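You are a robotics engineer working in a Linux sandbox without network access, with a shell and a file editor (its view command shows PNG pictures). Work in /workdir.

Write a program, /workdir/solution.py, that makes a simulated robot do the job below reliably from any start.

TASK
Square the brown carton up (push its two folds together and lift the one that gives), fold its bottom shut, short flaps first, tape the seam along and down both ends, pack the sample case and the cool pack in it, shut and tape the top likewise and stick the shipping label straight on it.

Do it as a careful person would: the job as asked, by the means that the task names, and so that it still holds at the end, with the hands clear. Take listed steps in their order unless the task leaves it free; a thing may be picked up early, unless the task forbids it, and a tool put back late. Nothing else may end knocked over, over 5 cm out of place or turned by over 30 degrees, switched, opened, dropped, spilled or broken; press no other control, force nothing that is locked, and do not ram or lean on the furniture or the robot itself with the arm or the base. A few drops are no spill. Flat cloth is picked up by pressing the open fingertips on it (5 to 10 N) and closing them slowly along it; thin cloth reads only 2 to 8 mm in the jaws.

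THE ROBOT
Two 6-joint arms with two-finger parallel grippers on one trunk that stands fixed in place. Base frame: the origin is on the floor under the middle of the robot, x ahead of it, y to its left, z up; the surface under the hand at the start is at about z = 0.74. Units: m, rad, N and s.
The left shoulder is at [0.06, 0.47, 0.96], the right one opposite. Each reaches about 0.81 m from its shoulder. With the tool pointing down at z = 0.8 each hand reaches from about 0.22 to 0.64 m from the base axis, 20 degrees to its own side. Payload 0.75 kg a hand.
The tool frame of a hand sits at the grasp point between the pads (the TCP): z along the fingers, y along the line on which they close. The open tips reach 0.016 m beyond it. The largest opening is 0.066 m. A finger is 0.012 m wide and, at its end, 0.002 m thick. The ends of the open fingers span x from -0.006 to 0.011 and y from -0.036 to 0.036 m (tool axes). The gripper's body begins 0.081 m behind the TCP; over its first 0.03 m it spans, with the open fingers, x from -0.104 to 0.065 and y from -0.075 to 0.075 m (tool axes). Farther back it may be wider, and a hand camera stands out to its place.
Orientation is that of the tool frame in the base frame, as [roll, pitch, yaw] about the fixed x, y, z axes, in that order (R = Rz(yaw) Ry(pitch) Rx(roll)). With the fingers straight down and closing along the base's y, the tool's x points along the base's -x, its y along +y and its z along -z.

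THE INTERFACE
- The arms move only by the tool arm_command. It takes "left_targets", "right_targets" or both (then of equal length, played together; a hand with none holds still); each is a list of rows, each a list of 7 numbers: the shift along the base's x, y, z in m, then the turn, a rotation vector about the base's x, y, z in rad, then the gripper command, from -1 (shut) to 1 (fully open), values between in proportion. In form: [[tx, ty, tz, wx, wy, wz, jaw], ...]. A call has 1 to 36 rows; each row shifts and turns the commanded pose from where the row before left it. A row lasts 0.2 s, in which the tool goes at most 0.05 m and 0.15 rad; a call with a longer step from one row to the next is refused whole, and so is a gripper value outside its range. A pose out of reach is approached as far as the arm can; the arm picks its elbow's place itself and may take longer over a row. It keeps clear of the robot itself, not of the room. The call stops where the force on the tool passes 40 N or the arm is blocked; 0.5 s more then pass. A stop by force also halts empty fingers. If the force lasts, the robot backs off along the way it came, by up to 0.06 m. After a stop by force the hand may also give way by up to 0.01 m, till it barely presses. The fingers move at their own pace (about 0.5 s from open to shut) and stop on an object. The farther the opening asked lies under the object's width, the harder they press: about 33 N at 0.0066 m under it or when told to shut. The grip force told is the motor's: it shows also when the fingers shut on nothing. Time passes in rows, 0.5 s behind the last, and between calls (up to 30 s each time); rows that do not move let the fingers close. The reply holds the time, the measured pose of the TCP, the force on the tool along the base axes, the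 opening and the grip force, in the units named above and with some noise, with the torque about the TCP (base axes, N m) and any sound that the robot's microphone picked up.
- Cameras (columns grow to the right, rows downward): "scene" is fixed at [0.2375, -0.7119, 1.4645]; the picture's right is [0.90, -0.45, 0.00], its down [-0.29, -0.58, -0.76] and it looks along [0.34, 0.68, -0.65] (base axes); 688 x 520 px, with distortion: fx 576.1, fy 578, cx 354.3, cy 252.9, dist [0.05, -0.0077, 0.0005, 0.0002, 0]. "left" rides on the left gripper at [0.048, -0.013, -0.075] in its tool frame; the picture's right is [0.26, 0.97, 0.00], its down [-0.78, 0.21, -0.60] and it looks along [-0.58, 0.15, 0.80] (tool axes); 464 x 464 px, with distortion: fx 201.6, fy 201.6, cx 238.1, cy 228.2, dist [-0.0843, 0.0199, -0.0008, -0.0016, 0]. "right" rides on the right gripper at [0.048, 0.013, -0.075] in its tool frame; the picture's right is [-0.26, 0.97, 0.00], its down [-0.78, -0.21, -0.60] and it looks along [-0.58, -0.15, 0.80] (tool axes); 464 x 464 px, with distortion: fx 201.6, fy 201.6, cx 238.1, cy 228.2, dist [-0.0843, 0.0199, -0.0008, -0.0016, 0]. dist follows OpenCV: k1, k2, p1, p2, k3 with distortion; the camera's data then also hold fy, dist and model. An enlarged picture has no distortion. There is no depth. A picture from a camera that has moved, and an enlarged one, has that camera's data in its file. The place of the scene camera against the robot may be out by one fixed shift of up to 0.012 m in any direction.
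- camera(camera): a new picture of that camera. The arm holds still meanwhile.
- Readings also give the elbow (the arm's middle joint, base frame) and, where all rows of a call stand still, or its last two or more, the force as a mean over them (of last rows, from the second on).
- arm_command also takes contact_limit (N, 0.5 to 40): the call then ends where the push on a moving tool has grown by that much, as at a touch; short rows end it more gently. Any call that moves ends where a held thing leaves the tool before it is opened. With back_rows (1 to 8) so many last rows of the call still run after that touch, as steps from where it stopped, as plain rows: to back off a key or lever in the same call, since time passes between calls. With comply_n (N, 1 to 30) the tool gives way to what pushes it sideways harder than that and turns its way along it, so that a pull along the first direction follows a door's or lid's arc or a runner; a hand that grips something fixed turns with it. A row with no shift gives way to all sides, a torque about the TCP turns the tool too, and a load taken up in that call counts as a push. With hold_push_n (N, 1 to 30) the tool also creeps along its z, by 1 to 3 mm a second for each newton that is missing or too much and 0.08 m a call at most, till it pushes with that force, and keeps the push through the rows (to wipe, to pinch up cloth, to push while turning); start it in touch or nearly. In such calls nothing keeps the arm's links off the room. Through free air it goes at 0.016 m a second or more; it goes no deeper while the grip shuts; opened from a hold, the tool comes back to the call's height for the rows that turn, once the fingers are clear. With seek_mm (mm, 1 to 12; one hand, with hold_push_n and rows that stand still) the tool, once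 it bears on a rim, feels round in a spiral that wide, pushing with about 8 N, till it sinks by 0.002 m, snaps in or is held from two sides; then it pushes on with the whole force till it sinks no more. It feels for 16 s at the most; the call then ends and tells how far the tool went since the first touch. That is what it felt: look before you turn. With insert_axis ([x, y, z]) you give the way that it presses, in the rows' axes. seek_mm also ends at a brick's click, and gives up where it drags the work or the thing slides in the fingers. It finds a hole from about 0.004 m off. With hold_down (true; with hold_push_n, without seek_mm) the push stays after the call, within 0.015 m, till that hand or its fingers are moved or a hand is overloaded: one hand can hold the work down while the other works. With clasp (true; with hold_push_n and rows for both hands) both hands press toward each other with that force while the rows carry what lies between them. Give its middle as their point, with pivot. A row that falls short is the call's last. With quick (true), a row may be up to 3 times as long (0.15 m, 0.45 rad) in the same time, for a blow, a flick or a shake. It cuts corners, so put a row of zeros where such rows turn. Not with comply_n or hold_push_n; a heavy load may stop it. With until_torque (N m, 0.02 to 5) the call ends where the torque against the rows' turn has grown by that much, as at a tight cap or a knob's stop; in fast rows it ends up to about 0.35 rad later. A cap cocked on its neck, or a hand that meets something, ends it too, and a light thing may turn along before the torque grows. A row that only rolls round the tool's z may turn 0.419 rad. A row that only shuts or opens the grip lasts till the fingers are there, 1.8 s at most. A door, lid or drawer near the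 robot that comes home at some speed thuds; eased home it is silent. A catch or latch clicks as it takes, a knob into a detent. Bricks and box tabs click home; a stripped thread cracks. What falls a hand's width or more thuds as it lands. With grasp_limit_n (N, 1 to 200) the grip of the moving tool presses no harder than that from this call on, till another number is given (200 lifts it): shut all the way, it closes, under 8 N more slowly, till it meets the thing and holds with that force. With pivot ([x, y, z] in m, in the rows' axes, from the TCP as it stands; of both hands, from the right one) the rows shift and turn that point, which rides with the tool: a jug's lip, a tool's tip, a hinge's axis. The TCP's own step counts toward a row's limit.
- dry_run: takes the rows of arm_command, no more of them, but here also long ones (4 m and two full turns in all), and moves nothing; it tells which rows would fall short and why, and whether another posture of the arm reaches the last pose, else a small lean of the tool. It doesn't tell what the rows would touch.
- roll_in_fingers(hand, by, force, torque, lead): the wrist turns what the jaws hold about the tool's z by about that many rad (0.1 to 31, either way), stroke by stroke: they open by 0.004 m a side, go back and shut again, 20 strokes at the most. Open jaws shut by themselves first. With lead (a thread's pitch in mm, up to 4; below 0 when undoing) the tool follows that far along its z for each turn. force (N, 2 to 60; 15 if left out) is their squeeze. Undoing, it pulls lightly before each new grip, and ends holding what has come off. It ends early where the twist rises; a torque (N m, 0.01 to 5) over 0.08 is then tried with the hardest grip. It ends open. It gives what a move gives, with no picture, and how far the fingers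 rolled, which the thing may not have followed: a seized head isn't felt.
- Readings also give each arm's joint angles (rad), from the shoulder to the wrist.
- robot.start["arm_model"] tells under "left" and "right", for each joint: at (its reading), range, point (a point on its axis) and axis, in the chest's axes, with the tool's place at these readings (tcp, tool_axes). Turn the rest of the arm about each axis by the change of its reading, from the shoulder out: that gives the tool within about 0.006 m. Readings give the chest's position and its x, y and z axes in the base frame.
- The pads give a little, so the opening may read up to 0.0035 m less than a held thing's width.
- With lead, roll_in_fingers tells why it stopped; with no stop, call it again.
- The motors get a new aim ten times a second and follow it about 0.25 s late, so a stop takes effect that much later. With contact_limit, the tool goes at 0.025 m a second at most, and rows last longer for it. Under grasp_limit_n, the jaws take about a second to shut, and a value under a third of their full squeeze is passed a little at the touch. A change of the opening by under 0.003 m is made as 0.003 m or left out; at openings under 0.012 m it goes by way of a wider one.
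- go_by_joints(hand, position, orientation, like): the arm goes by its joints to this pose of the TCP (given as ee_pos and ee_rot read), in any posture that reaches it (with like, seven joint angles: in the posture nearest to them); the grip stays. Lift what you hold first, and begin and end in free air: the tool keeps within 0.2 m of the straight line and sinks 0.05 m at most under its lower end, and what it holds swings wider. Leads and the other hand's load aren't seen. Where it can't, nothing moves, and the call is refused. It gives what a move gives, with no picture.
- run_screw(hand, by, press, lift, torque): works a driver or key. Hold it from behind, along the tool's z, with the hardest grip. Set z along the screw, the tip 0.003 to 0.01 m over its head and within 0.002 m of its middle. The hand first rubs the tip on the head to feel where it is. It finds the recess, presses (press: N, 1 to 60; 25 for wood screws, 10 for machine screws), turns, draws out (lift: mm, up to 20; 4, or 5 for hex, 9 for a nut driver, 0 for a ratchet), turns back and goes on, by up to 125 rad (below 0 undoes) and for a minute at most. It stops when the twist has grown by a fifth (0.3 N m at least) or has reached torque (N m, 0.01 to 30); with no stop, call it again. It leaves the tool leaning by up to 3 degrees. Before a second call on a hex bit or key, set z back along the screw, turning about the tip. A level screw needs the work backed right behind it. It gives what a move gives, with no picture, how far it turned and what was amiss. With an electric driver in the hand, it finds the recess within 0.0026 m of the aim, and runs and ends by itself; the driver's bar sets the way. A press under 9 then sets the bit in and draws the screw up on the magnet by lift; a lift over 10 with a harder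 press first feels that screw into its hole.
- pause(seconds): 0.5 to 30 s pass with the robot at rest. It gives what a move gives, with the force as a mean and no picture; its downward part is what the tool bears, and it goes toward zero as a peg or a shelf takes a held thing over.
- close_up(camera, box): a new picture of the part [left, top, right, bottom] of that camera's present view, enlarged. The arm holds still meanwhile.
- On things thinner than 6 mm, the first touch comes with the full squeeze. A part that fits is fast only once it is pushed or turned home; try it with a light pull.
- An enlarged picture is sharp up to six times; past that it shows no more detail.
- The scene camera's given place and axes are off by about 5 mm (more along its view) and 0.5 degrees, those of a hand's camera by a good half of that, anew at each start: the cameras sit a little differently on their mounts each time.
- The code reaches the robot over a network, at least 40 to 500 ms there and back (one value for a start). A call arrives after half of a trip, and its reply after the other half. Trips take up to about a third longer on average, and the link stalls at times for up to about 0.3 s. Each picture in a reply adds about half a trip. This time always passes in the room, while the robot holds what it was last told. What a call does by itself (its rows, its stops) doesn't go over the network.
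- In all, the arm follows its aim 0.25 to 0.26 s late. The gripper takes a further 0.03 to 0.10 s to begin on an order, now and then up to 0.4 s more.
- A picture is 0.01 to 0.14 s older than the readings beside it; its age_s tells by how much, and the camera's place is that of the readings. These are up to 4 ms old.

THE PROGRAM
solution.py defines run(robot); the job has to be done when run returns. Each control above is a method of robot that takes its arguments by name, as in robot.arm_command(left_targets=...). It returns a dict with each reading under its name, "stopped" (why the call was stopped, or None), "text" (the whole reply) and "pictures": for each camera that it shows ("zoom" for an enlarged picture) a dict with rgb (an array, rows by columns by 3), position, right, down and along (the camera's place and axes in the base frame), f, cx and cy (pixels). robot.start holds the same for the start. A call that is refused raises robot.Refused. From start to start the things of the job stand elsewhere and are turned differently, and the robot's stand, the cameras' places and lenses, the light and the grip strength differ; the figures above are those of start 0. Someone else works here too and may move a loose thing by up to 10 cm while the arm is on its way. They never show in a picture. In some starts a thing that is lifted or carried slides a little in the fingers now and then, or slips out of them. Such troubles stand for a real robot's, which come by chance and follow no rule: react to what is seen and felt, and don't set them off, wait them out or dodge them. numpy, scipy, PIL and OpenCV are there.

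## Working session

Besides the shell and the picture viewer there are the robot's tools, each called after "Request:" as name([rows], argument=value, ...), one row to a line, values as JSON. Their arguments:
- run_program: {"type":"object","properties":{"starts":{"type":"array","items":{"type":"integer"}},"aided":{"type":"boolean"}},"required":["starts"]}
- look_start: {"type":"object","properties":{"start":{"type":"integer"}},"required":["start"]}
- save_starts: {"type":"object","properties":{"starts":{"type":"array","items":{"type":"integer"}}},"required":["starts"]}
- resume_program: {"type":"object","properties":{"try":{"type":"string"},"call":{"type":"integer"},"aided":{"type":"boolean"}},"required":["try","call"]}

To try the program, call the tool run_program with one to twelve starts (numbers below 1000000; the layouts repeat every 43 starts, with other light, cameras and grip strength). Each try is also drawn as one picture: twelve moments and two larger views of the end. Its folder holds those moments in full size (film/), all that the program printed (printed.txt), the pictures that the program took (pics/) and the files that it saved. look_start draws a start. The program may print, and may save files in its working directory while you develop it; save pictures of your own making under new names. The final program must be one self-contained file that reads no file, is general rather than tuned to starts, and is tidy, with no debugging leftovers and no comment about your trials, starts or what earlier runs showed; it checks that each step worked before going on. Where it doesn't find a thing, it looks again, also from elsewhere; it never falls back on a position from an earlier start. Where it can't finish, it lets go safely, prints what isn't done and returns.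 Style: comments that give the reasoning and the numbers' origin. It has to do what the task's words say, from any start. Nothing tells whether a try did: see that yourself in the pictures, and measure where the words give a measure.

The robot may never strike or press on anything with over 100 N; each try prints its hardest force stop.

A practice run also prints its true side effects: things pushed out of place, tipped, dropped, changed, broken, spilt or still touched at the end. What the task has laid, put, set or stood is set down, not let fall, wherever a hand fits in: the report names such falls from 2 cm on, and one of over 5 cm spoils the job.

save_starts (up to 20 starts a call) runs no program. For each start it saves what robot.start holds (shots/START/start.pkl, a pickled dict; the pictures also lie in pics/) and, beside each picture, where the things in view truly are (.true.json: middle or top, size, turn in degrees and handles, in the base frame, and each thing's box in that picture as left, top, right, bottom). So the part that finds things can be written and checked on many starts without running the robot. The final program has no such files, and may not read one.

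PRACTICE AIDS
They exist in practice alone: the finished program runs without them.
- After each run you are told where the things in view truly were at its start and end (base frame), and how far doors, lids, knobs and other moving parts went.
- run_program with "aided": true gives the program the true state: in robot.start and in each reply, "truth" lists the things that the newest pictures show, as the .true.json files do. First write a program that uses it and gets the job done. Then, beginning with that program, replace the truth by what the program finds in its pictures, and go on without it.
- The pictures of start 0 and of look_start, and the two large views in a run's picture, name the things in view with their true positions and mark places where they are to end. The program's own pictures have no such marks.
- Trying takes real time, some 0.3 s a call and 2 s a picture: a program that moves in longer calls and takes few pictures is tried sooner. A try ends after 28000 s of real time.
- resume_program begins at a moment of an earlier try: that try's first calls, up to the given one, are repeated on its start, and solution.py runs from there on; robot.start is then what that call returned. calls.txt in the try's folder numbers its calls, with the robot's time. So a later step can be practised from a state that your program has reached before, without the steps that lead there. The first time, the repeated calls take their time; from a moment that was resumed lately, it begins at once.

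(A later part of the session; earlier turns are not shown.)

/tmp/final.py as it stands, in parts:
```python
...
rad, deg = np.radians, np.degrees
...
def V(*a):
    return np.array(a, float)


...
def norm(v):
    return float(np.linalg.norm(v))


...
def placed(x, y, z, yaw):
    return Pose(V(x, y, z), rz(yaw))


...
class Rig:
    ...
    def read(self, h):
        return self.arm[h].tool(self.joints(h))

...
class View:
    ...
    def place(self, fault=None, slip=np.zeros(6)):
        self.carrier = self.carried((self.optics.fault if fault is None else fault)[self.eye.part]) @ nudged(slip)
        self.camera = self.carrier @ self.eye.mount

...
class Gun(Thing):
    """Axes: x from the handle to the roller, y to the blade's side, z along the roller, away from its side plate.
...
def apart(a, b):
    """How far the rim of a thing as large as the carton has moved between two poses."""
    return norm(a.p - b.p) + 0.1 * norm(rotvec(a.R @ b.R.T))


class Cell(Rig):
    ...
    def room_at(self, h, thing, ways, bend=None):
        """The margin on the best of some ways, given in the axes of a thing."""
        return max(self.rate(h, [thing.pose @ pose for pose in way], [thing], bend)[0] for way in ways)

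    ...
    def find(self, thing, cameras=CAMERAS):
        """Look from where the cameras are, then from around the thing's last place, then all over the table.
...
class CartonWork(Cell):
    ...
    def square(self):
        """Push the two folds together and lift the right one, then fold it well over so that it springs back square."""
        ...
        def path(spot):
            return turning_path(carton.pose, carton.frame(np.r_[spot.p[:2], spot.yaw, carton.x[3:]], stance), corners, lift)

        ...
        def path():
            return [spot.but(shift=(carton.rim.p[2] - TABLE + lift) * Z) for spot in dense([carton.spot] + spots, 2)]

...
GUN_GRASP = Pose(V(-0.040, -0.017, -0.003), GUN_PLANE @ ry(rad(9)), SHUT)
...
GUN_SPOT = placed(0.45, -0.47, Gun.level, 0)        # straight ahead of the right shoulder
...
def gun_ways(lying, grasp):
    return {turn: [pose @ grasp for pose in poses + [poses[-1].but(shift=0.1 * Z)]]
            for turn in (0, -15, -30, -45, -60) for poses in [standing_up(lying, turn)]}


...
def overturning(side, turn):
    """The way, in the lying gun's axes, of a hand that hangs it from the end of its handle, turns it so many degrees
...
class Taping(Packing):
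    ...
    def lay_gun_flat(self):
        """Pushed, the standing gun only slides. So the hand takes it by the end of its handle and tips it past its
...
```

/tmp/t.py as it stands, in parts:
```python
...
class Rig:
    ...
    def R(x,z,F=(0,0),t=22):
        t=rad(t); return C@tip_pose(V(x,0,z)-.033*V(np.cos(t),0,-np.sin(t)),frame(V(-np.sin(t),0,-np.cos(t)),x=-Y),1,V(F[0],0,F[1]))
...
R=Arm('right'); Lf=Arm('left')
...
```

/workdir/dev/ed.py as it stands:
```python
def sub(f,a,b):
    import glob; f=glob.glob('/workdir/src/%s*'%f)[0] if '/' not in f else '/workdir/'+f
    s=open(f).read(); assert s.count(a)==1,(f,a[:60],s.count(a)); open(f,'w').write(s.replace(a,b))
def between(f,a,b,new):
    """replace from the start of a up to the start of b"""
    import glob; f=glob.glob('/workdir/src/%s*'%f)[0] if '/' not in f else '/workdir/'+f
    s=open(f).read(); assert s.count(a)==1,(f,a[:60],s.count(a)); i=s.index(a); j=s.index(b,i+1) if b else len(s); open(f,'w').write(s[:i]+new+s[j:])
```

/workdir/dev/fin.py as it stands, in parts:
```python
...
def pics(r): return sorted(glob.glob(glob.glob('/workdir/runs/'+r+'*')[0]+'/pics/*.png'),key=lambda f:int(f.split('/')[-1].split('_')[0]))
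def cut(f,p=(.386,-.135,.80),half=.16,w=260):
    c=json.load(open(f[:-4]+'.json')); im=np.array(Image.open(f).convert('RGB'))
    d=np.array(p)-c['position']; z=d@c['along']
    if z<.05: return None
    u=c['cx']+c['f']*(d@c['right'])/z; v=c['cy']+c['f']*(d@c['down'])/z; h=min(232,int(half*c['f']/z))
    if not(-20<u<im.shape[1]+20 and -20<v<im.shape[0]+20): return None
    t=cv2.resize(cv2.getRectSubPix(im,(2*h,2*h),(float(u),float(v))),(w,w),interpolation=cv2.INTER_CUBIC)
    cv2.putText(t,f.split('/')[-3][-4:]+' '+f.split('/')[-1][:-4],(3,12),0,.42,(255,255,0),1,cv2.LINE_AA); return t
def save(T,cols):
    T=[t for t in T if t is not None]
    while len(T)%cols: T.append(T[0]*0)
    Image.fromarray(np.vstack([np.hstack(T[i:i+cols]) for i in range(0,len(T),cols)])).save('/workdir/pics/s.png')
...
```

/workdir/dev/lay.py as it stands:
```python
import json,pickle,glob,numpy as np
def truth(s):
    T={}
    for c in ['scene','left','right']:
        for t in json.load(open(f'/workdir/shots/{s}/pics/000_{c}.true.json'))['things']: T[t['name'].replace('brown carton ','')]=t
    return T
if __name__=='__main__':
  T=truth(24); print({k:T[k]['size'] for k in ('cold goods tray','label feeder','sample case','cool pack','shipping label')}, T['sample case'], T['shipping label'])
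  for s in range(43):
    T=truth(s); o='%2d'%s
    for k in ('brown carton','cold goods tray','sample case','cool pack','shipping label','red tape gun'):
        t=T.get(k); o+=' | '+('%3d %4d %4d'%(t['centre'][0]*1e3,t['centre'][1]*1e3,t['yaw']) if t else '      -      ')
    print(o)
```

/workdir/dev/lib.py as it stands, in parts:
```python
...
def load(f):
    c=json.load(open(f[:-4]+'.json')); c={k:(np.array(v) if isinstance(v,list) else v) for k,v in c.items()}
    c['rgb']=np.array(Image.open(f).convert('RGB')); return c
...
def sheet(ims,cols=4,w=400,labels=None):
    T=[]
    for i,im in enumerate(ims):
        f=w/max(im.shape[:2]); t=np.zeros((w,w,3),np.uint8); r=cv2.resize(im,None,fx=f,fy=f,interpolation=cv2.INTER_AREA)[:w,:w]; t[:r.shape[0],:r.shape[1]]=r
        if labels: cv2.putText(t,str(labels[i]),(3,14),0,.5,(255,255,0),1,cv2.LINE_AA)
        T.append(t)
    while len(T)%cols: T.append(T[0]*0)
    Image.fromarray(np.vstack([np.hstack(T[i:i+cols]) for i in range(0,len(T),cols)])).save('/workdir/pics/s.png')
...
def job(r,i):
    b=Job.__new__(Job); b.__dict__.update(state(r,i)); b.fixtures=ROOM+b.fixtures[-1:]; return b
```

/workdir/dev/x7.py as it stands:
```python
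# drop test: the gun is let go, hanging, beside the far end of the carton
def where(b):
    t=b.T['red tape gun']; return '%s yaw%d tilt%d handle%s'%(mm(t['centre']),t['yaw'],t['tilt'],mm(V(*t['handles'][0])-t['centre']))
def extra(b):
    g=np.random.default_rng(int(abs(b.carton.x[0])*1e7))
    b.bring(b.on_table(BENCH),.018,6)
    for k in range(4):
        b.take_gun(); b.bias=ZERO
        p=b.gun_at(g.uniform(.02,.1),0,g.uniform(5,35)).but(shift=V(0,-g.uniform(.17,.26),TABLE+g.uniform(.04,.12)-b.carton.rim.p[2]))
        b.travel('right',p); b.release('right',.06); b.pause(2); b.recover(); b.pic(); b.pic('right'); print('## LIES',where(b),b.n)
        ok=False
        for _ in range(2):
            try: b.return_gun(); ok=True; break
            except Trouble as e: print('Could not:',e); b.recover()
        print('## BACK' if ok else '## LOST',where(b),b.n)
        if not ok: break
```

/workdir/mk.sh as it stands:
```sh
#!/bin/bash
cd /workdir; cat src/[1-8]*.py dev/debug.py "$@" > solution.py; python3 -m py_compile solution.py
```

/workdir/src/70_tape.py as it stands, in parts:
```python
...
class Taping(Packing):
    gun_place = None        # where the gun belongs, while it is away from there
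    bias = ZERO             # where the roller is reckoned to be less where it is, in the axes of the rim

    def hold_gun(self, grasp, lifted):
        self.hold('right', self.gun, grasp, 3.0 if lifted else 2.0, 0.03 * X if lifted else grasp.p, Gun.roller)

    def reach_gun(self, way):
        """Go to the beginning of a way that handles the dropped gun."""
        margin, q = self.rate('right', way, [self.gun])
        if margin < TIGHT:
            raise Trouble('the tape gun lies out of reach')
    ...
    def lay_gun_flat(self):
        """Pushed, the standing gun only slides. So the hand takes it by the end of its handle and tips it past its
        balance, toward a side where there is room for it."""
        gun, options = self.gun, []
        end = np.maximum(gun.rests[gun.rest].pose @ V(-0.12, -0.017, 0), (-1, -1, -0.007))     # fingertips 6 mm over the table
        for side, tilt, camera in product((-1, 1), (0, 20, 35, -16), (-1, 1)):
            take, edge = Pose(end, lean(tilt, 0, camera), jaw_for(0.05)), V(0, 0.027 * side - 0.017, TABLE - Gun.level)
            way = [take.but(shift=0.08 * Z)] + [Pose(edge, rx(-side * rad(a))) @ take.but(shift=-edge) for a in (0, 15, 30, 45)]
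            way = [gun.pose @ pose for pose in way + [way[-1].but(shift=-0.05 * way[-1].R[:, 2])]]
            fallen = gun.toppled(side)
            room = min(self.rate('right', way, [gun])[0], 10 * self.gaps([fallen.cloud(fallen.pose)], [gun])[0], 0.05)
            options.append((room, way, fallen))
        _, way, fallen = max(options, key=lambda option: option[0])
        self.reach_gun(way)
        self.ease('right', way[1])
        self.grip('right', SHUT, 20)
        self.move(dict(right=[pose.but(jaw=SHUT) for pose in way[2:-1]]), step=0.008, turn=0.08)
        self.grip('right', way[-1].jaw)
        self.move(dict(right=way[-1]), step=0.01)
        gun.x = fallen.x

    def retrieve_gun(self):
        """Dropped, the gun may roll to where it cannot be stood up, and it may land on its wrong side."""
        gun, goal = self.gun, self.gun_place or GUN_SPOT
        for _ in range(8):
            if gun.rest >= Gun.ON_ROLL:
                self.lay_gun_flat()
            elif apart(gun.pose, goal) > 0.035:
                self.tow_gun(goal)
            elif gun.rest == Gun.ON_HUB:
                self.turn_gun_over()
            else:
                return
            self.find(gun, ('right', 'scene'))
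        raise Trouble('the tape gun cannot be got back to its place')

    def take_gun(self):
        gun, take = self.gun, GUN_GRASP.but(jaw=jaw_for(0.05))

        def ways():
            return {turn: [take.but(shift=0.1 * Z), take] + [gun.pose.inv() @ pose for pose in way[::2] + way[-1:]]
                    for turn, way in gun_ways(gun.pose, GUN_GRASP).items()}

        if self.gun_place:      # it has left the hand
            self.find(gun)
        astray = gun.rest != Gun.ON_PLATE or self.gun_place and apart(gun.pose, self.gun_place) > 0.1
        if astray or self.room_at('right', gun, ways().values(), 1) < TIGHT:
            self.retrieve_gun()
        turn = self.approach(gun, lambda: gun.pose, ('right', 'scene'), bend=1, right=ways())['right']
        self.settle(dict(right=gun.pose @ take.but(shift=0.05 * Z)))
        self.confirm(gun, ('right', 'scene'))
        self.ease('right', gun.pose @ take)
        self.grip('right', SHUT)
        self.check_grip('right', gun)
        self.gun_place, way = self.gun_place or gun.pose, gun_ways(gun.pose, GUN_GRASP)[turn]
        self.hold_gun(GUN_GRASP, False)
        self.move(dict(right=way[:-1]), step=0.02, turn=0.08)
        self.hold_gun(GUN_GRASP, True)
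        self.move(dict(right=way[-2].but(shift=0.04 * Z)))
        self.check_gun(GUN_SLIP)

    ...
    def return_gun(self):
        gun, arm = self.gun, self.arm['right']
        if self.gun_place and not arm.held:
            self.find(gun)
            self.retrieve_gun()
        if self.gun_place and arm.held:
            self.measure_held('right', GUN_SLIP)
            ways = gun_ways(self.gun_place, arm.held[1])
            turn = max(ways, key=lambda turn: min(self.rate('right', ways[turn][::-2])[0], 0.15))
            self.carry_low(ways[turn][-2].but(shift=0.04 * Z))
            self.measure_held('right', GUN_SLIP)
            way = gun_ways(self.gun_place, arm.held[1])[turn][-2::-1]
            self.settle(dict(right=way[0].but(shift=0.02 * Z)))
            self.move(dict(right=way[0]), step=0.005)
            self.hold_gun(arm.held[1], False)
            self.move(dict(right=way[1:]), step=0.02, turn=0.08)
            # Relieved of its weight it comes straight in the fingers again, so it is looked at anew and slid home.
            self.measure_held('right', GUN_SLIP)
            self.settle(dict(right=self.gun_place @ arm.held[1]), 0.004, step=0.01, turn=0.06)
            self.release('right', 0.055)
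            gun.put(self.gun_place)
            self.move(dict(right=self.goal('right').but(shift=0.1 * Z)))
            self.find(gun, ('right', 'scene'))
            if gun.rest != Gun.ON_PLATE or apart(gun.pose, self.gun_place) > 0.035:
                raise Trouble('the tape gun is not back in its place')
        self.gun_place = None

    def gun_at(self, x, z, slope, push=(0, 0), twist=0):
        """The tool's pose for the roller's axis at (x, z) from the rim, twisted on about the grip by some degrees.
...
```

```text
truly, at the start (base frame, m): brown carton middle [0.342, -0.109, 0.742], turned -76.0 degrees; sample case middle [0.343, 0.149, 0.771], turned 161.0 degrees; brown carton inside top [0.298, -0.12, 0.816], turned -76.0 degrees; cool pack middle [0.377, 0.248, 0.761], turned 161.0 degrees; shipping label middle [0.552, 0.153, 0.815], turned -88.0 degrees; cold goods tray middle [0.36, 0.199, 0.748], turned 161.0 degrees; brown carton back wall middle [0.376, -0.25, 0.751], turned to 178.0 degrees (shut 90.0, open 0.0); brown carton back top flap middle [0.461, -0.229, 0.751], turned to 0.0 degrees (shut 90.0, open 0.0); brown carton back bottom flap middle [0.291, -0.271, 0.751], turned to 0.0 degrees (shut 90.0, open 0.0); brown carton left wall middle [0.334, -0.078, 0.748], turned to 2.0 degrees (shut 90.0, open 0.0); brown carton front top flap middle [0.427, -0.089, 0.742], turned to 0.0 degrees (shut 90.0, open 0.0); brown carton left top flap middle [0.415, -0.058, 0.748], turned to 0.0 degrees (shut 90.0, open 0.0); brown carton front bottom flap middle [0.257, -0.13, 0.742], turned to 0.0 degrees (shut 90.0, open 0.0); label feeder middle [0.578, 0.154, 0.777], turned -88.0 degrees; brown carton left bottom flap middle [0.253, -0.097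, 0.748], turned to 0.0 degrees (shut 90.0, open 0.0); red tape gun middle [0.442, -0.46, 0.769], turned -9.0 degrees
truly, at the end (base frame, m): brown carton middle [0.382, -0.212, 0.792], turned 176.0 degrees; shipping label middle [0.389, -0.113, 0.845], turned -93.0 degrees; brown carton front top flap middle [0.384, -0.175, 0.843], turned to 90.2 degrees (shut 90.0, open 0.0); brown carton right top flap middle [0.314, -0.131, 0.839], turned to 90.0 degrees (shut 90.0, open 0.0); cold goods tray middle [0.36, 0.199, 0.748], turned 161.0 degrees; red tape gun middle [0.431, -0.449, 0.769], turned -4.0 degrees; brown carton left top flap middle [0.454, -0.144, 0.839], turned to 90.0 degrees (shut 90.0, open 0.0); brown carton back top flap middle [0.383, -0.1, 0.843], turned to 90.3 degrees (shut 90.0, open 0.0); brown carton right wall middle [0.277, -0.13, 0.792], turned to 87.4 degrees (shut 90.0, open 0.0); brown carton back wall middle [0.386, -0.063, 0.792], turned to 92.6 degrees (shut 90.0, open 0.0); brown carton left wall middle [0.491, -0.145, 0.792], turned to 87.4 degrees (shut 90.0, open 0.0); label feeder middle [0.578, 0.154, 0.777], turned -88.0 degrees
truly, parts that move: brown carton back wall turns from 90 (shut) to 0 (open) degrees: 178 at the start, 45 to 178 on the way, 92.6 at the end; brown carton back top flap turns from 90 (shut) to 0 (open) degrees: 0 at the start, -77.3 to 90.4 on the way, 90.3 at the end; brown carton back bottom flap turns from 90 (shut) to 0 (open) degrees: 0 at the start, 0 to 90.4 on the way, 90 at the end; brown carton left wall turns from 90 (shut) to 0 (open) degrees: 2 at the start, 2 to 135 on the way, 87.4 at the end; brown carton front top flap turns from 90 (shut) to 0 (open) degrees: 0 at the start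, -68.4 to 90.4 on the way, 90.2 at the end; brown carton left top flap turns from 90 (shut) to 0 (open) degrees: 0 at the start, 0 to 146.8 on the way, 90 at the end; brown carton front bottom flap turns from 90 (shut) to 0 (open) degrees: 0 at the start, -1.9 to 90.5 on the way, 90 at the end; brown carton left bottom flap turns from 90 (shut) to 0 (open) degrees: 0 at the start, 0 to 153 on the way, 89.7 at the end
Could not square the carton up: a fingertip has slid over its fold.
The carton is packed, taped and labelled.

start 3218: the program ran to its end; ended at 1170 s after 766 calls; force stops 0; side effects: none; picture: runs/121_start3218/film.png
truly, at the start (base frame, m): brown carton middle [0.375, -0.158, 0.742], turned -83.0 degrees; sample case middle [0.438, 0.145, 0.771], turned -83.0 degrees; brown carton inside top [0.33, -0.163, 0.816], turned -83.0 degrees; cool pack middle [0.335, 0.134, 0.761], turned -83.0 degrees; shipping label middle [0.585, 0.145, 0.815], turned -94.0 degrees; cold goods tray middle [0.387, 0.14, 0.748], turned -83.0 degrees; brown carton left bottom flap middle [0.288, -0.135, 0.748], turned to 0.0 degrees (shut 90.0, open 0.0); brown carton front bottom flap middle [0.288, -0.168, 0.742], turned to 0.0 degrees (shut 90.0, open 0.0); brown carton left wall middle [0.371, -0.125, 0.748], turned to 2.0 degrees (shut 90.0, open 0.0); label feeder middle [0.611, 0.143, 0.777], turned -94.0 degrees; brown carton back bottom flap middle [0.304, -0.312, 0.751], turned to 0.0 degrees (shut 90.0, open 0.0); brown carton back wall middle [0.391, -0.301, 0.751], turned to 178.0 degrees (shut 90.0, open 0.0); brown carton left top flap middle [0.454, -0.116, 0.748], turned to 0.0 degrees (shut 90.0, open 0.0); brown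 carton front top flap middle [0.462, -0.147, 0.742], turned to 0.0 degrees (shut 90.0, open 0.0); brown carton back top flap middle [0.478, -0.291, 0.751], turned to 0.0 degrees (shut 90.0, open 0.0)
truly, at the end (base frame, m): brown carton middle [0.381, -0.221, 0.792], turned 175.0 degrees; shipping label middle [0.389, -0.124, 0.845], turned -96.0 degrees; brown carton front top flap middle [0.385, -0.184, 0.843], turned to 90.2 degrees (shut 90.0, open 0.0); brown carton right top flap middle [0.316, -0.139, 0.839], turned to 89.9 degrees (shut 90.0, open 0.0); cold goods tray middle [0.387, 0.14, 0.748], turned -83.0 degrees; brown carton left top flap middle [0.455, -0.155, 0.839], turned to 89.9 degrees (shut 90.0, open 0.0); brown carton back top flap middle [0.386, -0.109, 0.843], turned to 90.3 degrees (shut 90.0, open 0.0); brown carton right wall middle [0.279, -0.137, 0.792], turned to 87.5 degrees (shut 90.0, open 0.0); red tape gun middle [0.446, -0.517, 0.769], turned 2.0 degrees; brown carton back wall middle [0.389, -0.073, 0.792], turned to 92.5 degrees (shut 90.0, open 0.0); brown carton left wall middle [0.491, -0.157, 0.792], turned to 87.5 degrees (shut 90.0, open 0.0); label feeder middle [0.611, 0.143, 0.777], turned -94.0 degrees
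truly, parts that move: brown carton left bottom flap turns from 90 (shut) to 0 (open) degrees: 0 at the start, 0 to 154.6 on the way, 89.7 at the end; brown carton front bottom flap turns from 90 (shut) to 0 (open) degrees: 0 at the start, -1.9 to 90.4 on the way, 90 at the end; brown carton left wall turns from 90 (shut) to 0 (open) degrees: 2 at the start, 2 to 135 on the way, 87.5 at the end; brown carton back bottom flap turns from 90 (shut) to 0 (open) degrees: 0 at the start, 0 to 90.4 on the way, 90 at the end; brown carton back wall turns from 90 (shut) to 0 (open) degrees: 178 at the start, 45 to 178 on the way, 92.5 at the end; brown carton left top flap turns from 90 (shut) to 0 (open) degrees: 0 at the start, 0 to 144.1 on the way, 89.9 at the end; brown carton front top flap turns from 90 (shut) to 0 (open) degrees: 0 at the start, -67.3 to 90.3 on the way, 90.2 at the end; brown carton back top flap turns from 90 (shut) to 0 (open) degrees: 0 at the start, -74.1 to 90.4 on the way, 90.3 at the end
The carton is packed, taped and labelled.

start 3222: the program ran to its end; ended at 1241 s after 811 calls; force stops 0; side effects: none; picture: runs/121_start3222/film.png
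truly, at the start (base frame, m): brown carton middle [0.367, -0.078, 0.742], turned -90.0 degrees; sample case middle [0.414, 0.17, 0.771], turned -90.0 degrees; brown carton inside top [0.322, -0.078, 0.816], turned -90.0 degrees; cool pack middle [0.31, 0.17, 0.761], turned -90.0 degrees; shipping label middle [0.536, 0.14, 0.815], turned -90.0 degrees; cold goods tray middle [0.362, 0.17, 0.748], turned -90.0 degrees; brown carton left bottom flap middle [0.283, -0.045, 0.748], turned to 0.0 degrees (shut 90.0, open 0.0); brown carton front bottom flap middle [0.279, -0.078, 0.742], turned to 0.0 degrees (shut 90.0, open 0.0); brown carton left wall middle [0.367, -0.045, 0.748], turned to 2.0 degrees (shut 90.0, open 0.0); brown carton back bottom flap middle [0.279, -0.223, 0.751], turned to 0.0 degrees (shut 90.0, open 0.0); brown carton back wall middle [0.367, -0.223, 0.751], turned to 178.0 degrees (shut 90.0, open 0.0); brown carton left top flap middle [0.451, -0.045, 0.748], turned to 0.0 degrees (shut 90.0, open 0.0); label feeder middle [0.562, 0.14, 0.777], turned -90.0 degrees; brown carton front top flap middle [0.455, -0.078, 0.742], turned to 0.0 degrees (shut 90.0, open 0.0); brown carton back top flap middle [0.455, -0.223, 0.751], turned to 0.0 degrees (shut 90.0, open 0.0)
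truly, at the end (base frame, m): brown carton middle [0.379, -0.212, 0.792], turned 176.0 degrees; cool pack middle [0.367, -0.102, 0.764], turned 177.0 degrees; shipping label middle [0.536, 0.14, 0.815], turned -90.0 degrees; brown carton front top flap middle [0.381, -0.182, 0.865], turned to 53.3 degrees (shut 90.0, open 0.0); brown carton right top flap middle [0.311, -0.131, 0.839], turned to 89.7 degrees (shut 90.0, open 0.0); cold goods tray middle [0.362, 0.17, 0.748], turned -90.0 degrees; brown carton back top flap middle [0.381, -0.093, 0.865], turned to 53.0 degrees (shut 90.0, open 0.0); red tape gun middle [0.405, -0.48, 0.767], turned 1.0 degrees; brown carton left top flap middle [0.451, -0.144, 0.839], turned to 89.6 degrees (shut 90.0, open 0.0); brown carton right wall middle [0.274, -0.13, 0.792], turned to 87.3 degrees (shut 90.0, open 0.0); brown carton back wall middle [0.383, -0.063, 0.792], turned to 92.7 degrees (shut 90.0, open 0.0); brown carton left wall middle [0.488, -0.144, 0.792], turned to 87.3 degrees (shut 90.0, open 0.0); label feeder middle [0.562, 0.14, 0.777], turned -90.0 degrees
truly, parts that move: brown carton left bottom flap turns from 90 (shut) to 0 (open) degrees: 0 at the start, 0 to 152.1 on the way, 89.7 at the end; brown carton front bottom flap turns from 90 (shut) to 0 (open) degrees: 0 at the start, -2.2 to 90.4 on the way, 90 at the end; brown carton left wall turns from 90 (shut) to 0 (open) degrees: 2 at the start, 2 to 135 on the way, 87.3 at the end; brown carton back bottom flap turns from 90 (shut) to 0 (open) degrees: 0 at the start, 0 to 90.4 on the way, 90.1 at the end; brown carton back wall turns from 90 (shut) to 0 (open) degrees: 178 at the start, 45 to 178 on the way, 92.7 at the end; brown carton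 left top flap turns from 90 (shut) to 0 (open) degrees: 0 at the start, 0 to 147.7 on the way, 89.6 at the end; brown carton front top flap turns from 90 (shut) to 0 (open) degrees: 0 at the start, -67.9 to 90.4 on the way, 53.3 at the end; brown carton back top flap turns from 90 (shut) to 0 (open) degrees: 0 at the start, -81.3 to 90.3 on the way, 53 at the end
Could not lay the tape gun aside: stopped in row 11 (right hand): the held thing left the tool; the commanded pose is now the measured one.
Could not lay the tape gun aside: the right hand is held up.
Could not lay the tape gun aside: the right hand is held up.
Could not lay the tape gun aside: the right hand has no room to get at the tape gun.
Could not lay the tape gun aside: the right hand has no room to get at the tape gun.
Could not pack the cool pack: the cool pack has been moved.
Could not tape the top: the right hand has no room to get at the tape gun.
Could not tape the top: the right hand has no room to get at the tape gun.
Could not tape the top: the right hand has no room to get at the tape gun.
Could not tape the top: the right hand has no room to get at the tape gun.
Could not tape the top: the right hand has no room to get at the tape gun.
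Not done: lay the tape gun aside; tape the top; put the tape gun back; see that the top's tape goes down both ends; stick the label on; take the hands away.
```

```bash
cd /workdir
cat dev/fin.py; ls runs/121_start3222 | head; wc -l runs/121_start3222/calls.txt; ls runs/121_start3222/pics | grep png | tr '\n' ' ' | sed 's/.png//g; s/_scene/s/g; s/_left/l/g; s/_right/r/g' | cut -c1-1500; sed -n '330,345p' runs/121_start3222/calls.txt | cut -c1-80
```

```text
"""fin.py RUN first last [cols w]: crops round the carton (on the bench) of a run's pictures; indices count pictures, negative from the end"""
import sys,glob,json,numpy as np,cv2
from PIL import Image
def pics(r): return sorted(glob.glob(glob.glob('/workdir/runs/'+r+'*')[0]+'/pics/*.png'),key=lambda f:int(f.split('/')[-1].split('_')[0]))
def cut(f,p=(.386,-.135,.80),half=.16,w=260):
    c=json.load(open(f[:-4]+'.json')); im=np.array(Image.open(f).convert('RGB'))
    d=np.array(p)-c['position']; z=d@c['along']
    if z<.05: return None
    u=c['cx']+c['f']*(d@c['right'])/z; v=c['cy']+c['f']*(d@c['down'])/z; h=min(232,int(half*c['f']/z))
    if not(-20<u<im.shape[1]+20 and -20<v<im.shape[0]+20): return None
    t=cv2.resize(cv2.getRectSubPix(im,(2*h,2*h),(float(u),float(v))),(w,w),interpolation=cv2.INTER_CUBIC)
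    cv2.putText(t,f.split('/')[-3][-4:]+' '+f.split('/')[-1][:-4],(3,12),0,.42,(255,255,0),1,cv2.LINE_AA); return t
def save(T,cols):
    T=[t for t in T if t is not None]
    while len(T)%cols: T.append(T[0]*0)
    Image.fromarray(np.vstack([np.hstack(T[i:i+cols]) for i in range(0,len(T),cols)])).save('/workdir/pics/s.png')
if __name__=='__main__':
    a=sys.argv; F=pics(a[1])[int(a[2]):int(a[3]) or None]; save([cut(f,w=int(a[5]) if len(a)>5 else 260) for f in F],int(a[4]) if len(a)>4 else 6)
calls.txt
film
film.png
pics
printed.txt
solution.py
811 runs/121_start3222/calls.txt
000l 000r 000s 004s 005l 006r 008l 011l 013l 017r 020r 022r 027s 028l 029r 032s 033l 034r 048s 049l 050r 054s 055l 056r 060s 061l 062r 095s 096l 097r 106s 107l 108r 112s 113l 114r 127s 128l 129r 132s 133l 134r 154s 155l 156r 159s 160l 161r 180s 181l 182r 185s 186l 187r 200s 201l 202r 205r 206s 210r 211s 222r 225s 226l 231s 232l 237r 248r 260r 281r 292r 308s 309l 310r 316s 317l 318r 320l 323r 325s 326l 327r 329r 330s 340s 341l 342r 344l 347r 350s 351l 352r 354r 355s 365s 366l 367r 369l 372r 374s 375l 376r 378r 379s 392r 393s 395r 396s 412r 413s 416s 417l 418r 420l 423r 425s 426l 427r 428s 429l 430r 432l 435r 437s 438l 441r 444r 451s 452l 453r 457s 458l 459r 467s 468l 469r 474s 475l 476r 480s 481l 482r 490s 491l 492r 494s 495l 496r 511s 512l 513r 516s 517l 518r 525s 526l 527r 530s 531l 532r 534l 535s 537l 538s 547l 557s 558l 559r 561r 562s 566r 567s 570s 571l 572r 574l 577r 579s 580l 581r 585l 586s 589l 590s 601l 613s 614l 615r 617r 618s 622r 623s 634r 643r 645s 646l 647r 649l 650s 654l 655s 665l 673s 674l 675r 677r 678s 682r 683s 692r 700r 702s 703l 704r 720s 721l 722r 725s 726l 727r 745s 746l 747r 761s 762l 763r 776s 777l 778r 779s 780l 781r 785s 786l 787r 789l 792r 794s 795l 796r 797s 798l 799r 801l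 804r 806s 807l 808r 809s 810l 811r 813l 816r 818s 819l 820r 821s 822l 823r 825l 828r 830s 831l 832r 833s 834l 835r 837l 840r 842s 843l 844r 
330 495.4 s arm_command
331 497.4 s arm_command
332 501.4 s arm_command
333 501.5 s camera
334 501.7 s camera
335 501.8 s camera
336 505.9 s arm_command
337 506.0 s camera
338 510.0 s arm_command
339 512.0 s arm_command
340 512.1 s camera
341 514.2 s arm_command
342 514.9 s camera
343 515.0 s camera
344 515.2 s camera
345 520.5 s arm_command
```

```bash
cd /workdir && cat > /tmp/v.py <<'E'
import sys; sys.path.insert(0,'dev')
from fin import *
d='/workdir/runs/121_start3222/pics/'
save([cut(d+n+'.png',(.42,-.42,.77),.26,380) for n in ('316_scene','325_scene','340_scene','350_scene','365_scene','374_scene','393_scene','413_scene')],4)
E
python3 /tmp/v.py; awk 'NR>=296 && NR<=420 {printf "%s:%s ", $1, substr($4,1,1)}' runs/121_start3222/calls.txt
```

```text
296:c 297:a 298:c 299:c 300:a 301:a 302:a 303:a 304:a 305:a 306:a 307:a 308:a 309:c 310:c 311:c 312:a 313:c 314:a 315:a 316:c 317:a 318:c 319:c 320:c 321:a 322:c 323:c 324:a 325:a 326:a 327:a 328:a 329:a 330:a 331:a 332:a 333:c 334:c 335:c 336:a 337:c 338:a 339:a 340:c 341:a 342:c 343:c 344:c 345:a 346:c 347:c 348:a 349:a 350:a 351:a 352:a 353:a 354:a 355:a 356:a 357:a 358:a 359:a 360:c 361:c 362:a 363:c 364:c 365:a 366:a 367:a 368:a 369:a 370:a 371:a 372:a 373:a 374:a 375:a 376:a 377:a 378:a 379:a 380:c 381:c 382:a 383:a 384:c 385:c 386:c 387:a 388:c 389:a 390:a 391:c 392:a 393:c 394:c 395:c 396:c 397:c 398:c 399:a 400:c 401:a 402:a 403:c 404:a 405:c 406:c 407:a 408:a 409:c 410:a 411:a 412:c 413:a 414:a 415:g 416:a 417:a 418:c 419:c 420:c 
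```

View /workdir/pics/s.png

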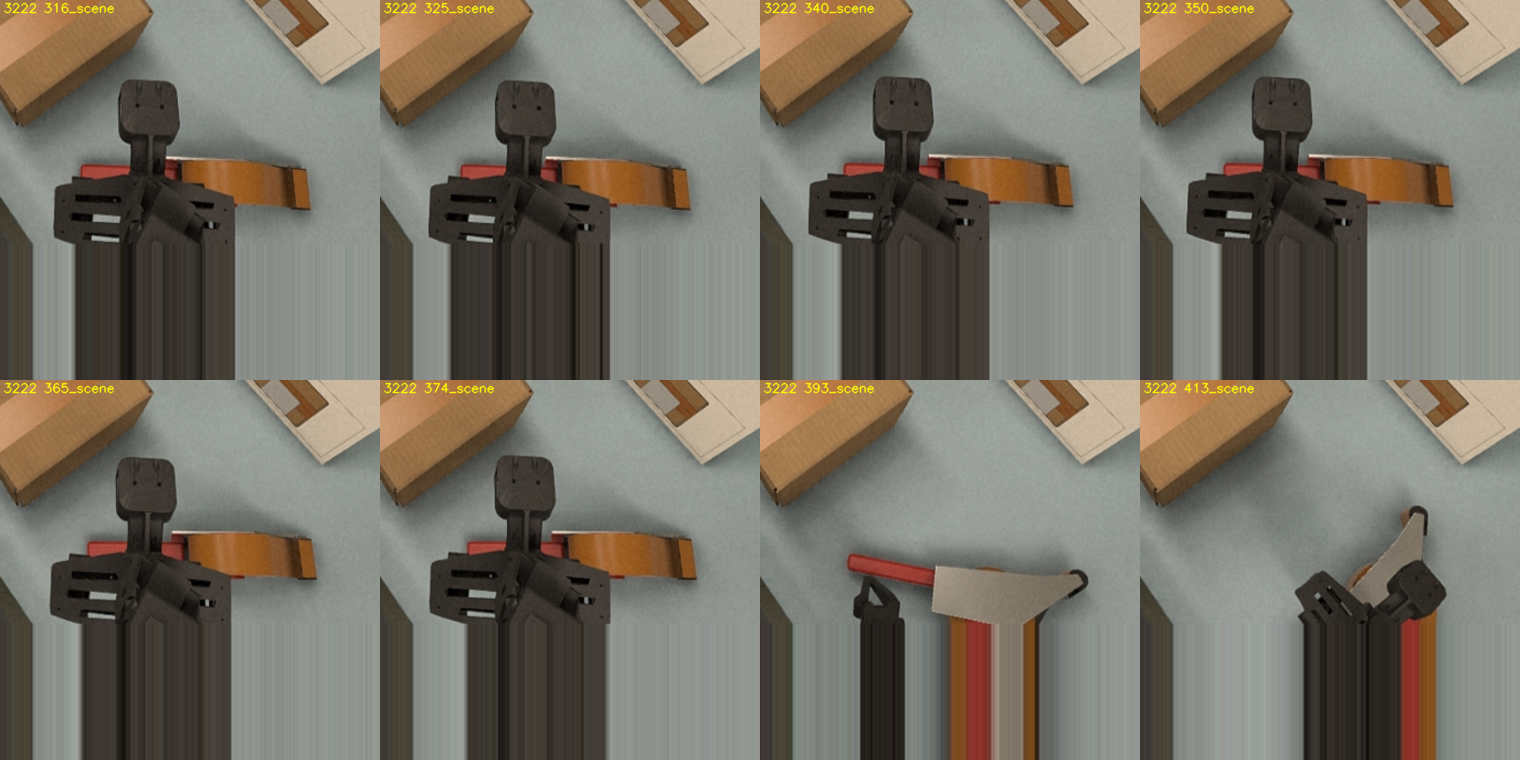

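```bash
cd /workdir && cat > /tmp/v.py <<'E'
import json
exec(open('/workdir/dev/lib.py').read())
d='/workdir/runs/121_start3222/pics/'
for n in ('329_right','354_right','378_right'):
    c=json.load(open(d+n+'.json')); R=np.column_stack([c['right'],c['down'],c['along']]); M=np.column_stack([[-0.26,0.97,0],[-0.78,-0.21,-0.60],[-0.58,-0.15,0.80]])
    T=R@M.T; print(n,np.round(V(*c['position'])-T@V(.048,.013,-.075),3),'z',T[:,2].round(2),'x',T[:,0].round(2))
b=job('120_start3169',5); g=b.gun; b.things=[b.carton,b.gun,b.label]
ways=[overturning(s,t) for t in (180,-180,150,-150) for s in (-1,1)]
for yaw in (0,-25,25):
  print('yaw',yaw)
  for x in (.40,.43,.46,.49,.52,.55):
    row=[]
    for y in (-.35,-.41,-.47,-.53,-.59):
        g.x=V(x,y,rad(yaw),1); row.append(b.room_at('right',g,ways))
    print(x,np.round(row,2))
ims=[cv2.resize(cv2.imread(d+n+'.png')[...,::-1],(400,400)) for n in ('329_right','354_right','378_right')]
sheet(ims,3,400)
E
python3 /tmp/v.py
```

```text
329_right [ 0.33 -0.33  0.84] z [-0.25  0.17 -0.95] x [-0.74  0.61  0.3 ]
354_right [ 0.33 -0.34  0.84] z [-0.26  0.17 -0.95] x [-0.75  0.6   0.3 ]
378_right [ 0.34 -0.34  0.84] z [-0.04 -0.02 -1.  ] x [-0.79  0.62  0.02]
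yaw 0
0.4 [-0.2  -0.2  -0.16 -0.16 -0.13]
0.43 [-0.04 -0.04 -0.04 -0.04  0.04]
0.46 [0.11 0.08 0.08 0.12 0.15]
0.49 [0.19 0.19 0.19 0.19 0.19]
0.52 [0.22 0.25 0.25 0.25 0.25]
0.55 [0.21 0.25 0.25 0.25 0.25]
yaw -25
0.4 [-0.21 -0.   -0.   -0.   -0.07]
0.43 [0.07 0.1  0.17 0.17 0.17]
0.46 [0.09 0.2  0.25 0.25 0.25]
0.49 [0.08 0.25 0.25 0.25 0.25]
0.52 [0.07 0.25 0.25 0.25 0.25]
0.55 [0.06 0.25 0.25 0.25 0.25]
yaw 25
0.4 [0.07 0.08 0.08 0.14 0.14]
0.43 [0.24 0.24 0.25 0.25 0.25]
0.46 [0.25 0.25 0.25 0.25 0.25]
0.49 [0.25 0.25 0.25 0.25 0.25]
0.52 [0.25 0.25 0.25 0.25 0.25]
0.55 [0.25 0.25 0.25 0.25 0.23]
```

View /workdir/pics/s.png

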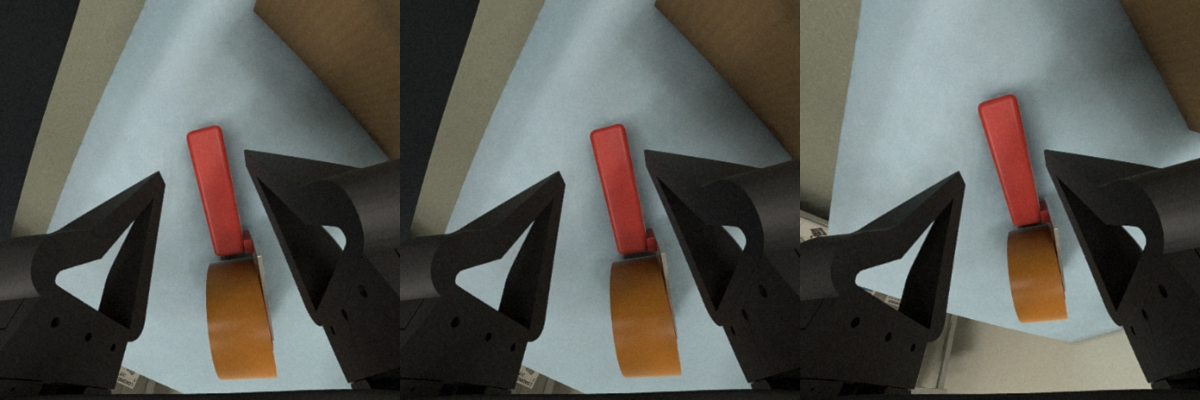

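```bash
cd /workdir && cat > /tmp/e.py <<'E'
exec(open('/workdir/dev/ed.py').read())
sub('70',"product((-1, 1), (0, 20, 35, -16), (-1, 1))","product((-1, 1), (20, 35, 0), (-1, 1))")
sub('70',"""    gun_place = None        # where the gun belongs, while it is away from there
""","""    gun_place = None        # where the gun belongs
    gun_taken = False       # from there, and not yet put back
""")
sub('70',"""        gun, goal = self.gun, self.gun_place or GUN_SPOT
        for _ in range(8):
""","""        gun, place = self.gun, self.gun_place if self.gun_taken else GUN_SPOT
        # To be turned over it lies askew and not too near, so that the hand keeps clear of the arm's foot.
        roomy = placed(max(place.p[0], 0.44), place.p[1], Gun.level, rad(25))
        for _ in range(8):
            goal = roomy if gun.rest == Gun.ON_HUB else place
""")
sub('70',"""        if self.gun_place:      # it has left the hand
            self.find(gun)
        astray = gun.rest != Gun.ON_PLATE or self.gun_place and apart""","""        if self.gun_taken:      # it has left the hand
            self.find(gun)
        astray = gun.rest != Gun.ON_PLATE or self.gun_taken and apart""")
sub('70',"""        self.gun_place, way = self.gun_place or gun.pose, gun_ways(gun.pose, GUN_GRASP)[turn]
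""","""        # It belongs where it first lay, unless someone else has moved it since.
        if not self.gun_place or not self.gun_taken and apart(gun.pose, self.gun_place) > 0.04:
            self.gun_place = gun.pose
        self.gun_taken, way = True, gun_ways(gun.pose, GUN_GRASP)[turn]
""")
sub('70',"if self.gun_place and not arm.held:","if self.gun_taken and not arm.held:")
sub('70',"if self.gun_place and arm.held:","if self.gun_taken and arm.held:")
sub('70',"        self.gun_place = None\n\n    def gun_at","        self.gun_taken = False\n\n    def gun_at")
E
python3 /tmp/e.py; grep -n "gun_place\|gun_taken" src/*.py | cut -c1-150 | grep -v "^src/70"; cat > dev/walls2.py <<'E'
"""walls2.py RUN: end-wall checks (bottom far/near, top far/near) and the last view of the label, one row for each start"""
import sys; sys.path.insert(0,'/workdir/dev')
from fin import *
T=[]
for d in sorted(glob.glob('/workdir/runs/'+sys.argv[1]+'*')):
    F=pics(d.split('/')[-1]); num=lambda f:int(f.split('/')[-1].split('_')[0]); ns={num(f) for f in F}; row=[]
    for f in F:
        if 'right' not in f or num(f)-1 in ns or num(f)+1 in ns: continue
        c=json.load(open(f[:-4]+'.json')); p=np.array(c['position']); a=np.array(c['along'])
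        for z in (.884,.82):
            for x in (.493,.278):
                t=np.array([x,-.137,z]); e=t-p; n=np.linalg.norm(e)
                if n<.25 and e@a/n>.9 and (x>.4)==(e[0]<0) and abs(p[2]-z-.12)<.06 and (not row or row[-1][0]!=f): row.append((f,t))
    row=[cut(f,t,.085,150) for f,t in row][-4:]
    row+=[np.zeros((150,150,3),np.uint8)]*(4-len(row))
    T+=row+[cut([f for f in F if 'scene' in f][-1],half=.14,w=150)]
save(T,10)
E
python3 dev/walls2.py 121
```

```text
(no output)
```

View /workdir/pics/s.png

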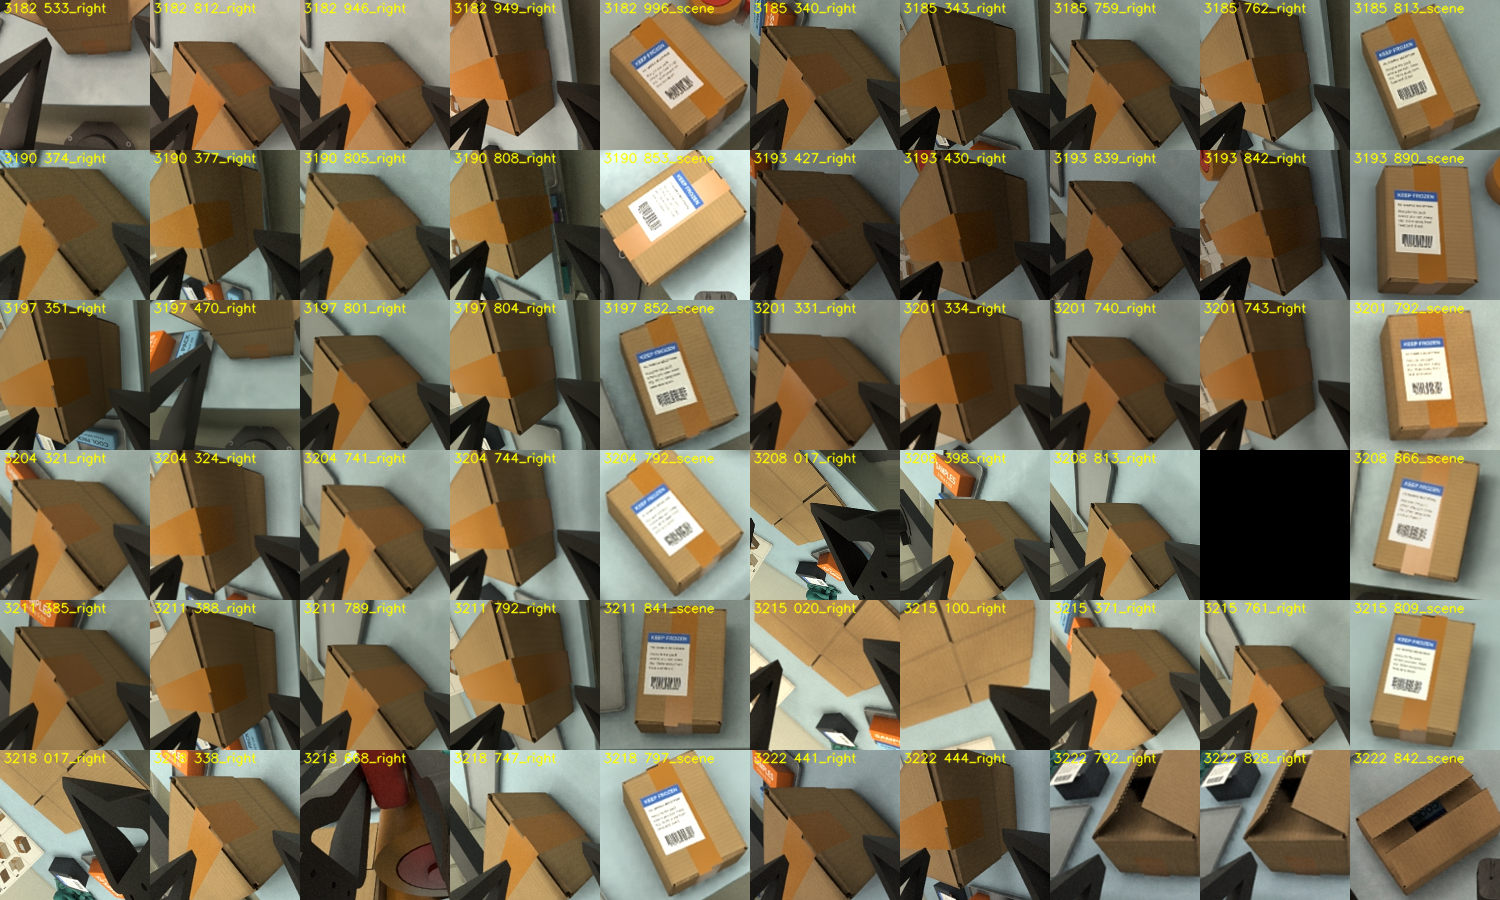

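```bash
cd /workdir && cat > /tmp/v.py <<'E'
import sys; sys.path.insert(0,'dev')
from fin import *
T=[]
for s,after,z in ((3208,398,.884),(3208,813,.82),(3215,371,.884),(3215,761,.82),(3218,338,.884),(3218,747,.82),(3197,345,.884)):
    F=[f for f in pics('121_start%d'%s) if int(f.split('/')[-1].split('_')[0])>after and 'right' in f]
    T.append(cut(F[0],(.278 if s!=3197 else .493,-.135,z),.085,250))
F=pics('121_start3182')
for n,x,z in ((812,.493,.82),(946,.493,.82)):
    T.append(cut([f for f in F if f.endswith('/%d_right.png'%n)][0],(x,-.14,z),.06,250))
R=[f for f in F if 'right' in f and 330<int(f.split('/')[-1].split('_')[0])<400]; ns={int(f.split('/')[-1].split('_')[0]) for f in F}
R=[f for f in R if all(int(f.split('/')[-1].split('_')[0])+k not in ns for k in (-1,1))]; print([f[-13:] for f in R])
T+=[cut(f,(x,-.137,.884),.085,250) for f,x in zip(R[-2:],(.493,.278))]
save(T,6)
E
python3 /tmp/v.py
```

```text
['333_right.png', '343_right.png', '346_right.png']
```

View /workdir/pics/s.png

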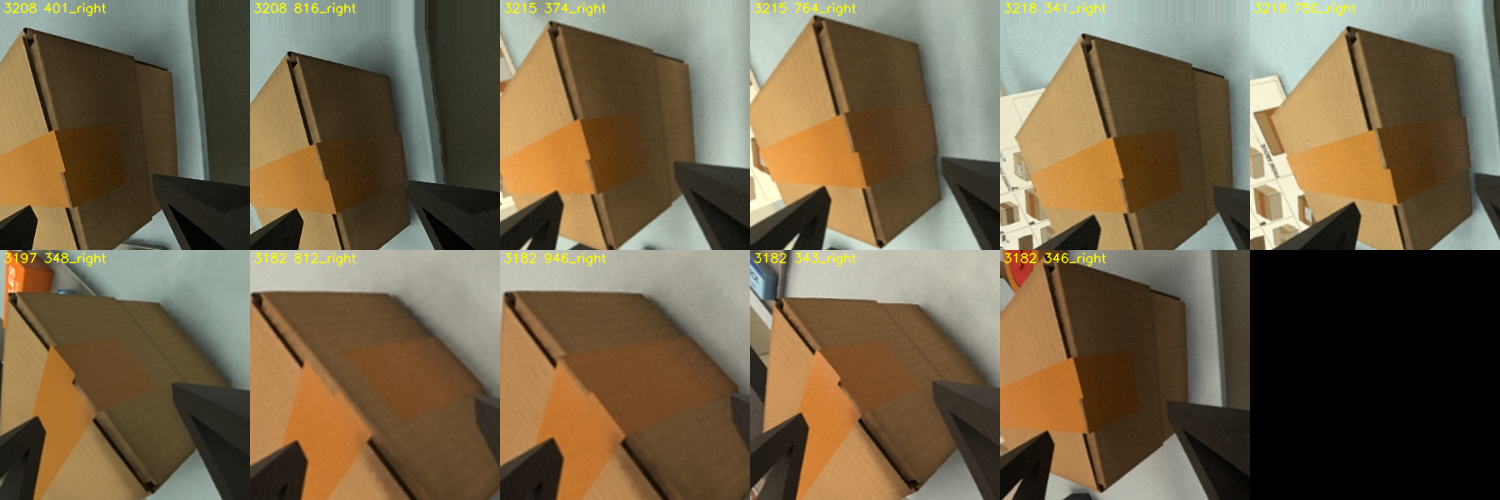

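```bash
cd /workdir
echo "UNTIL=5; VERBOSE=()" > dev/cur.py; ./mk.sh dev/cur.py dev/x7.py
```

```text
(no output)
```

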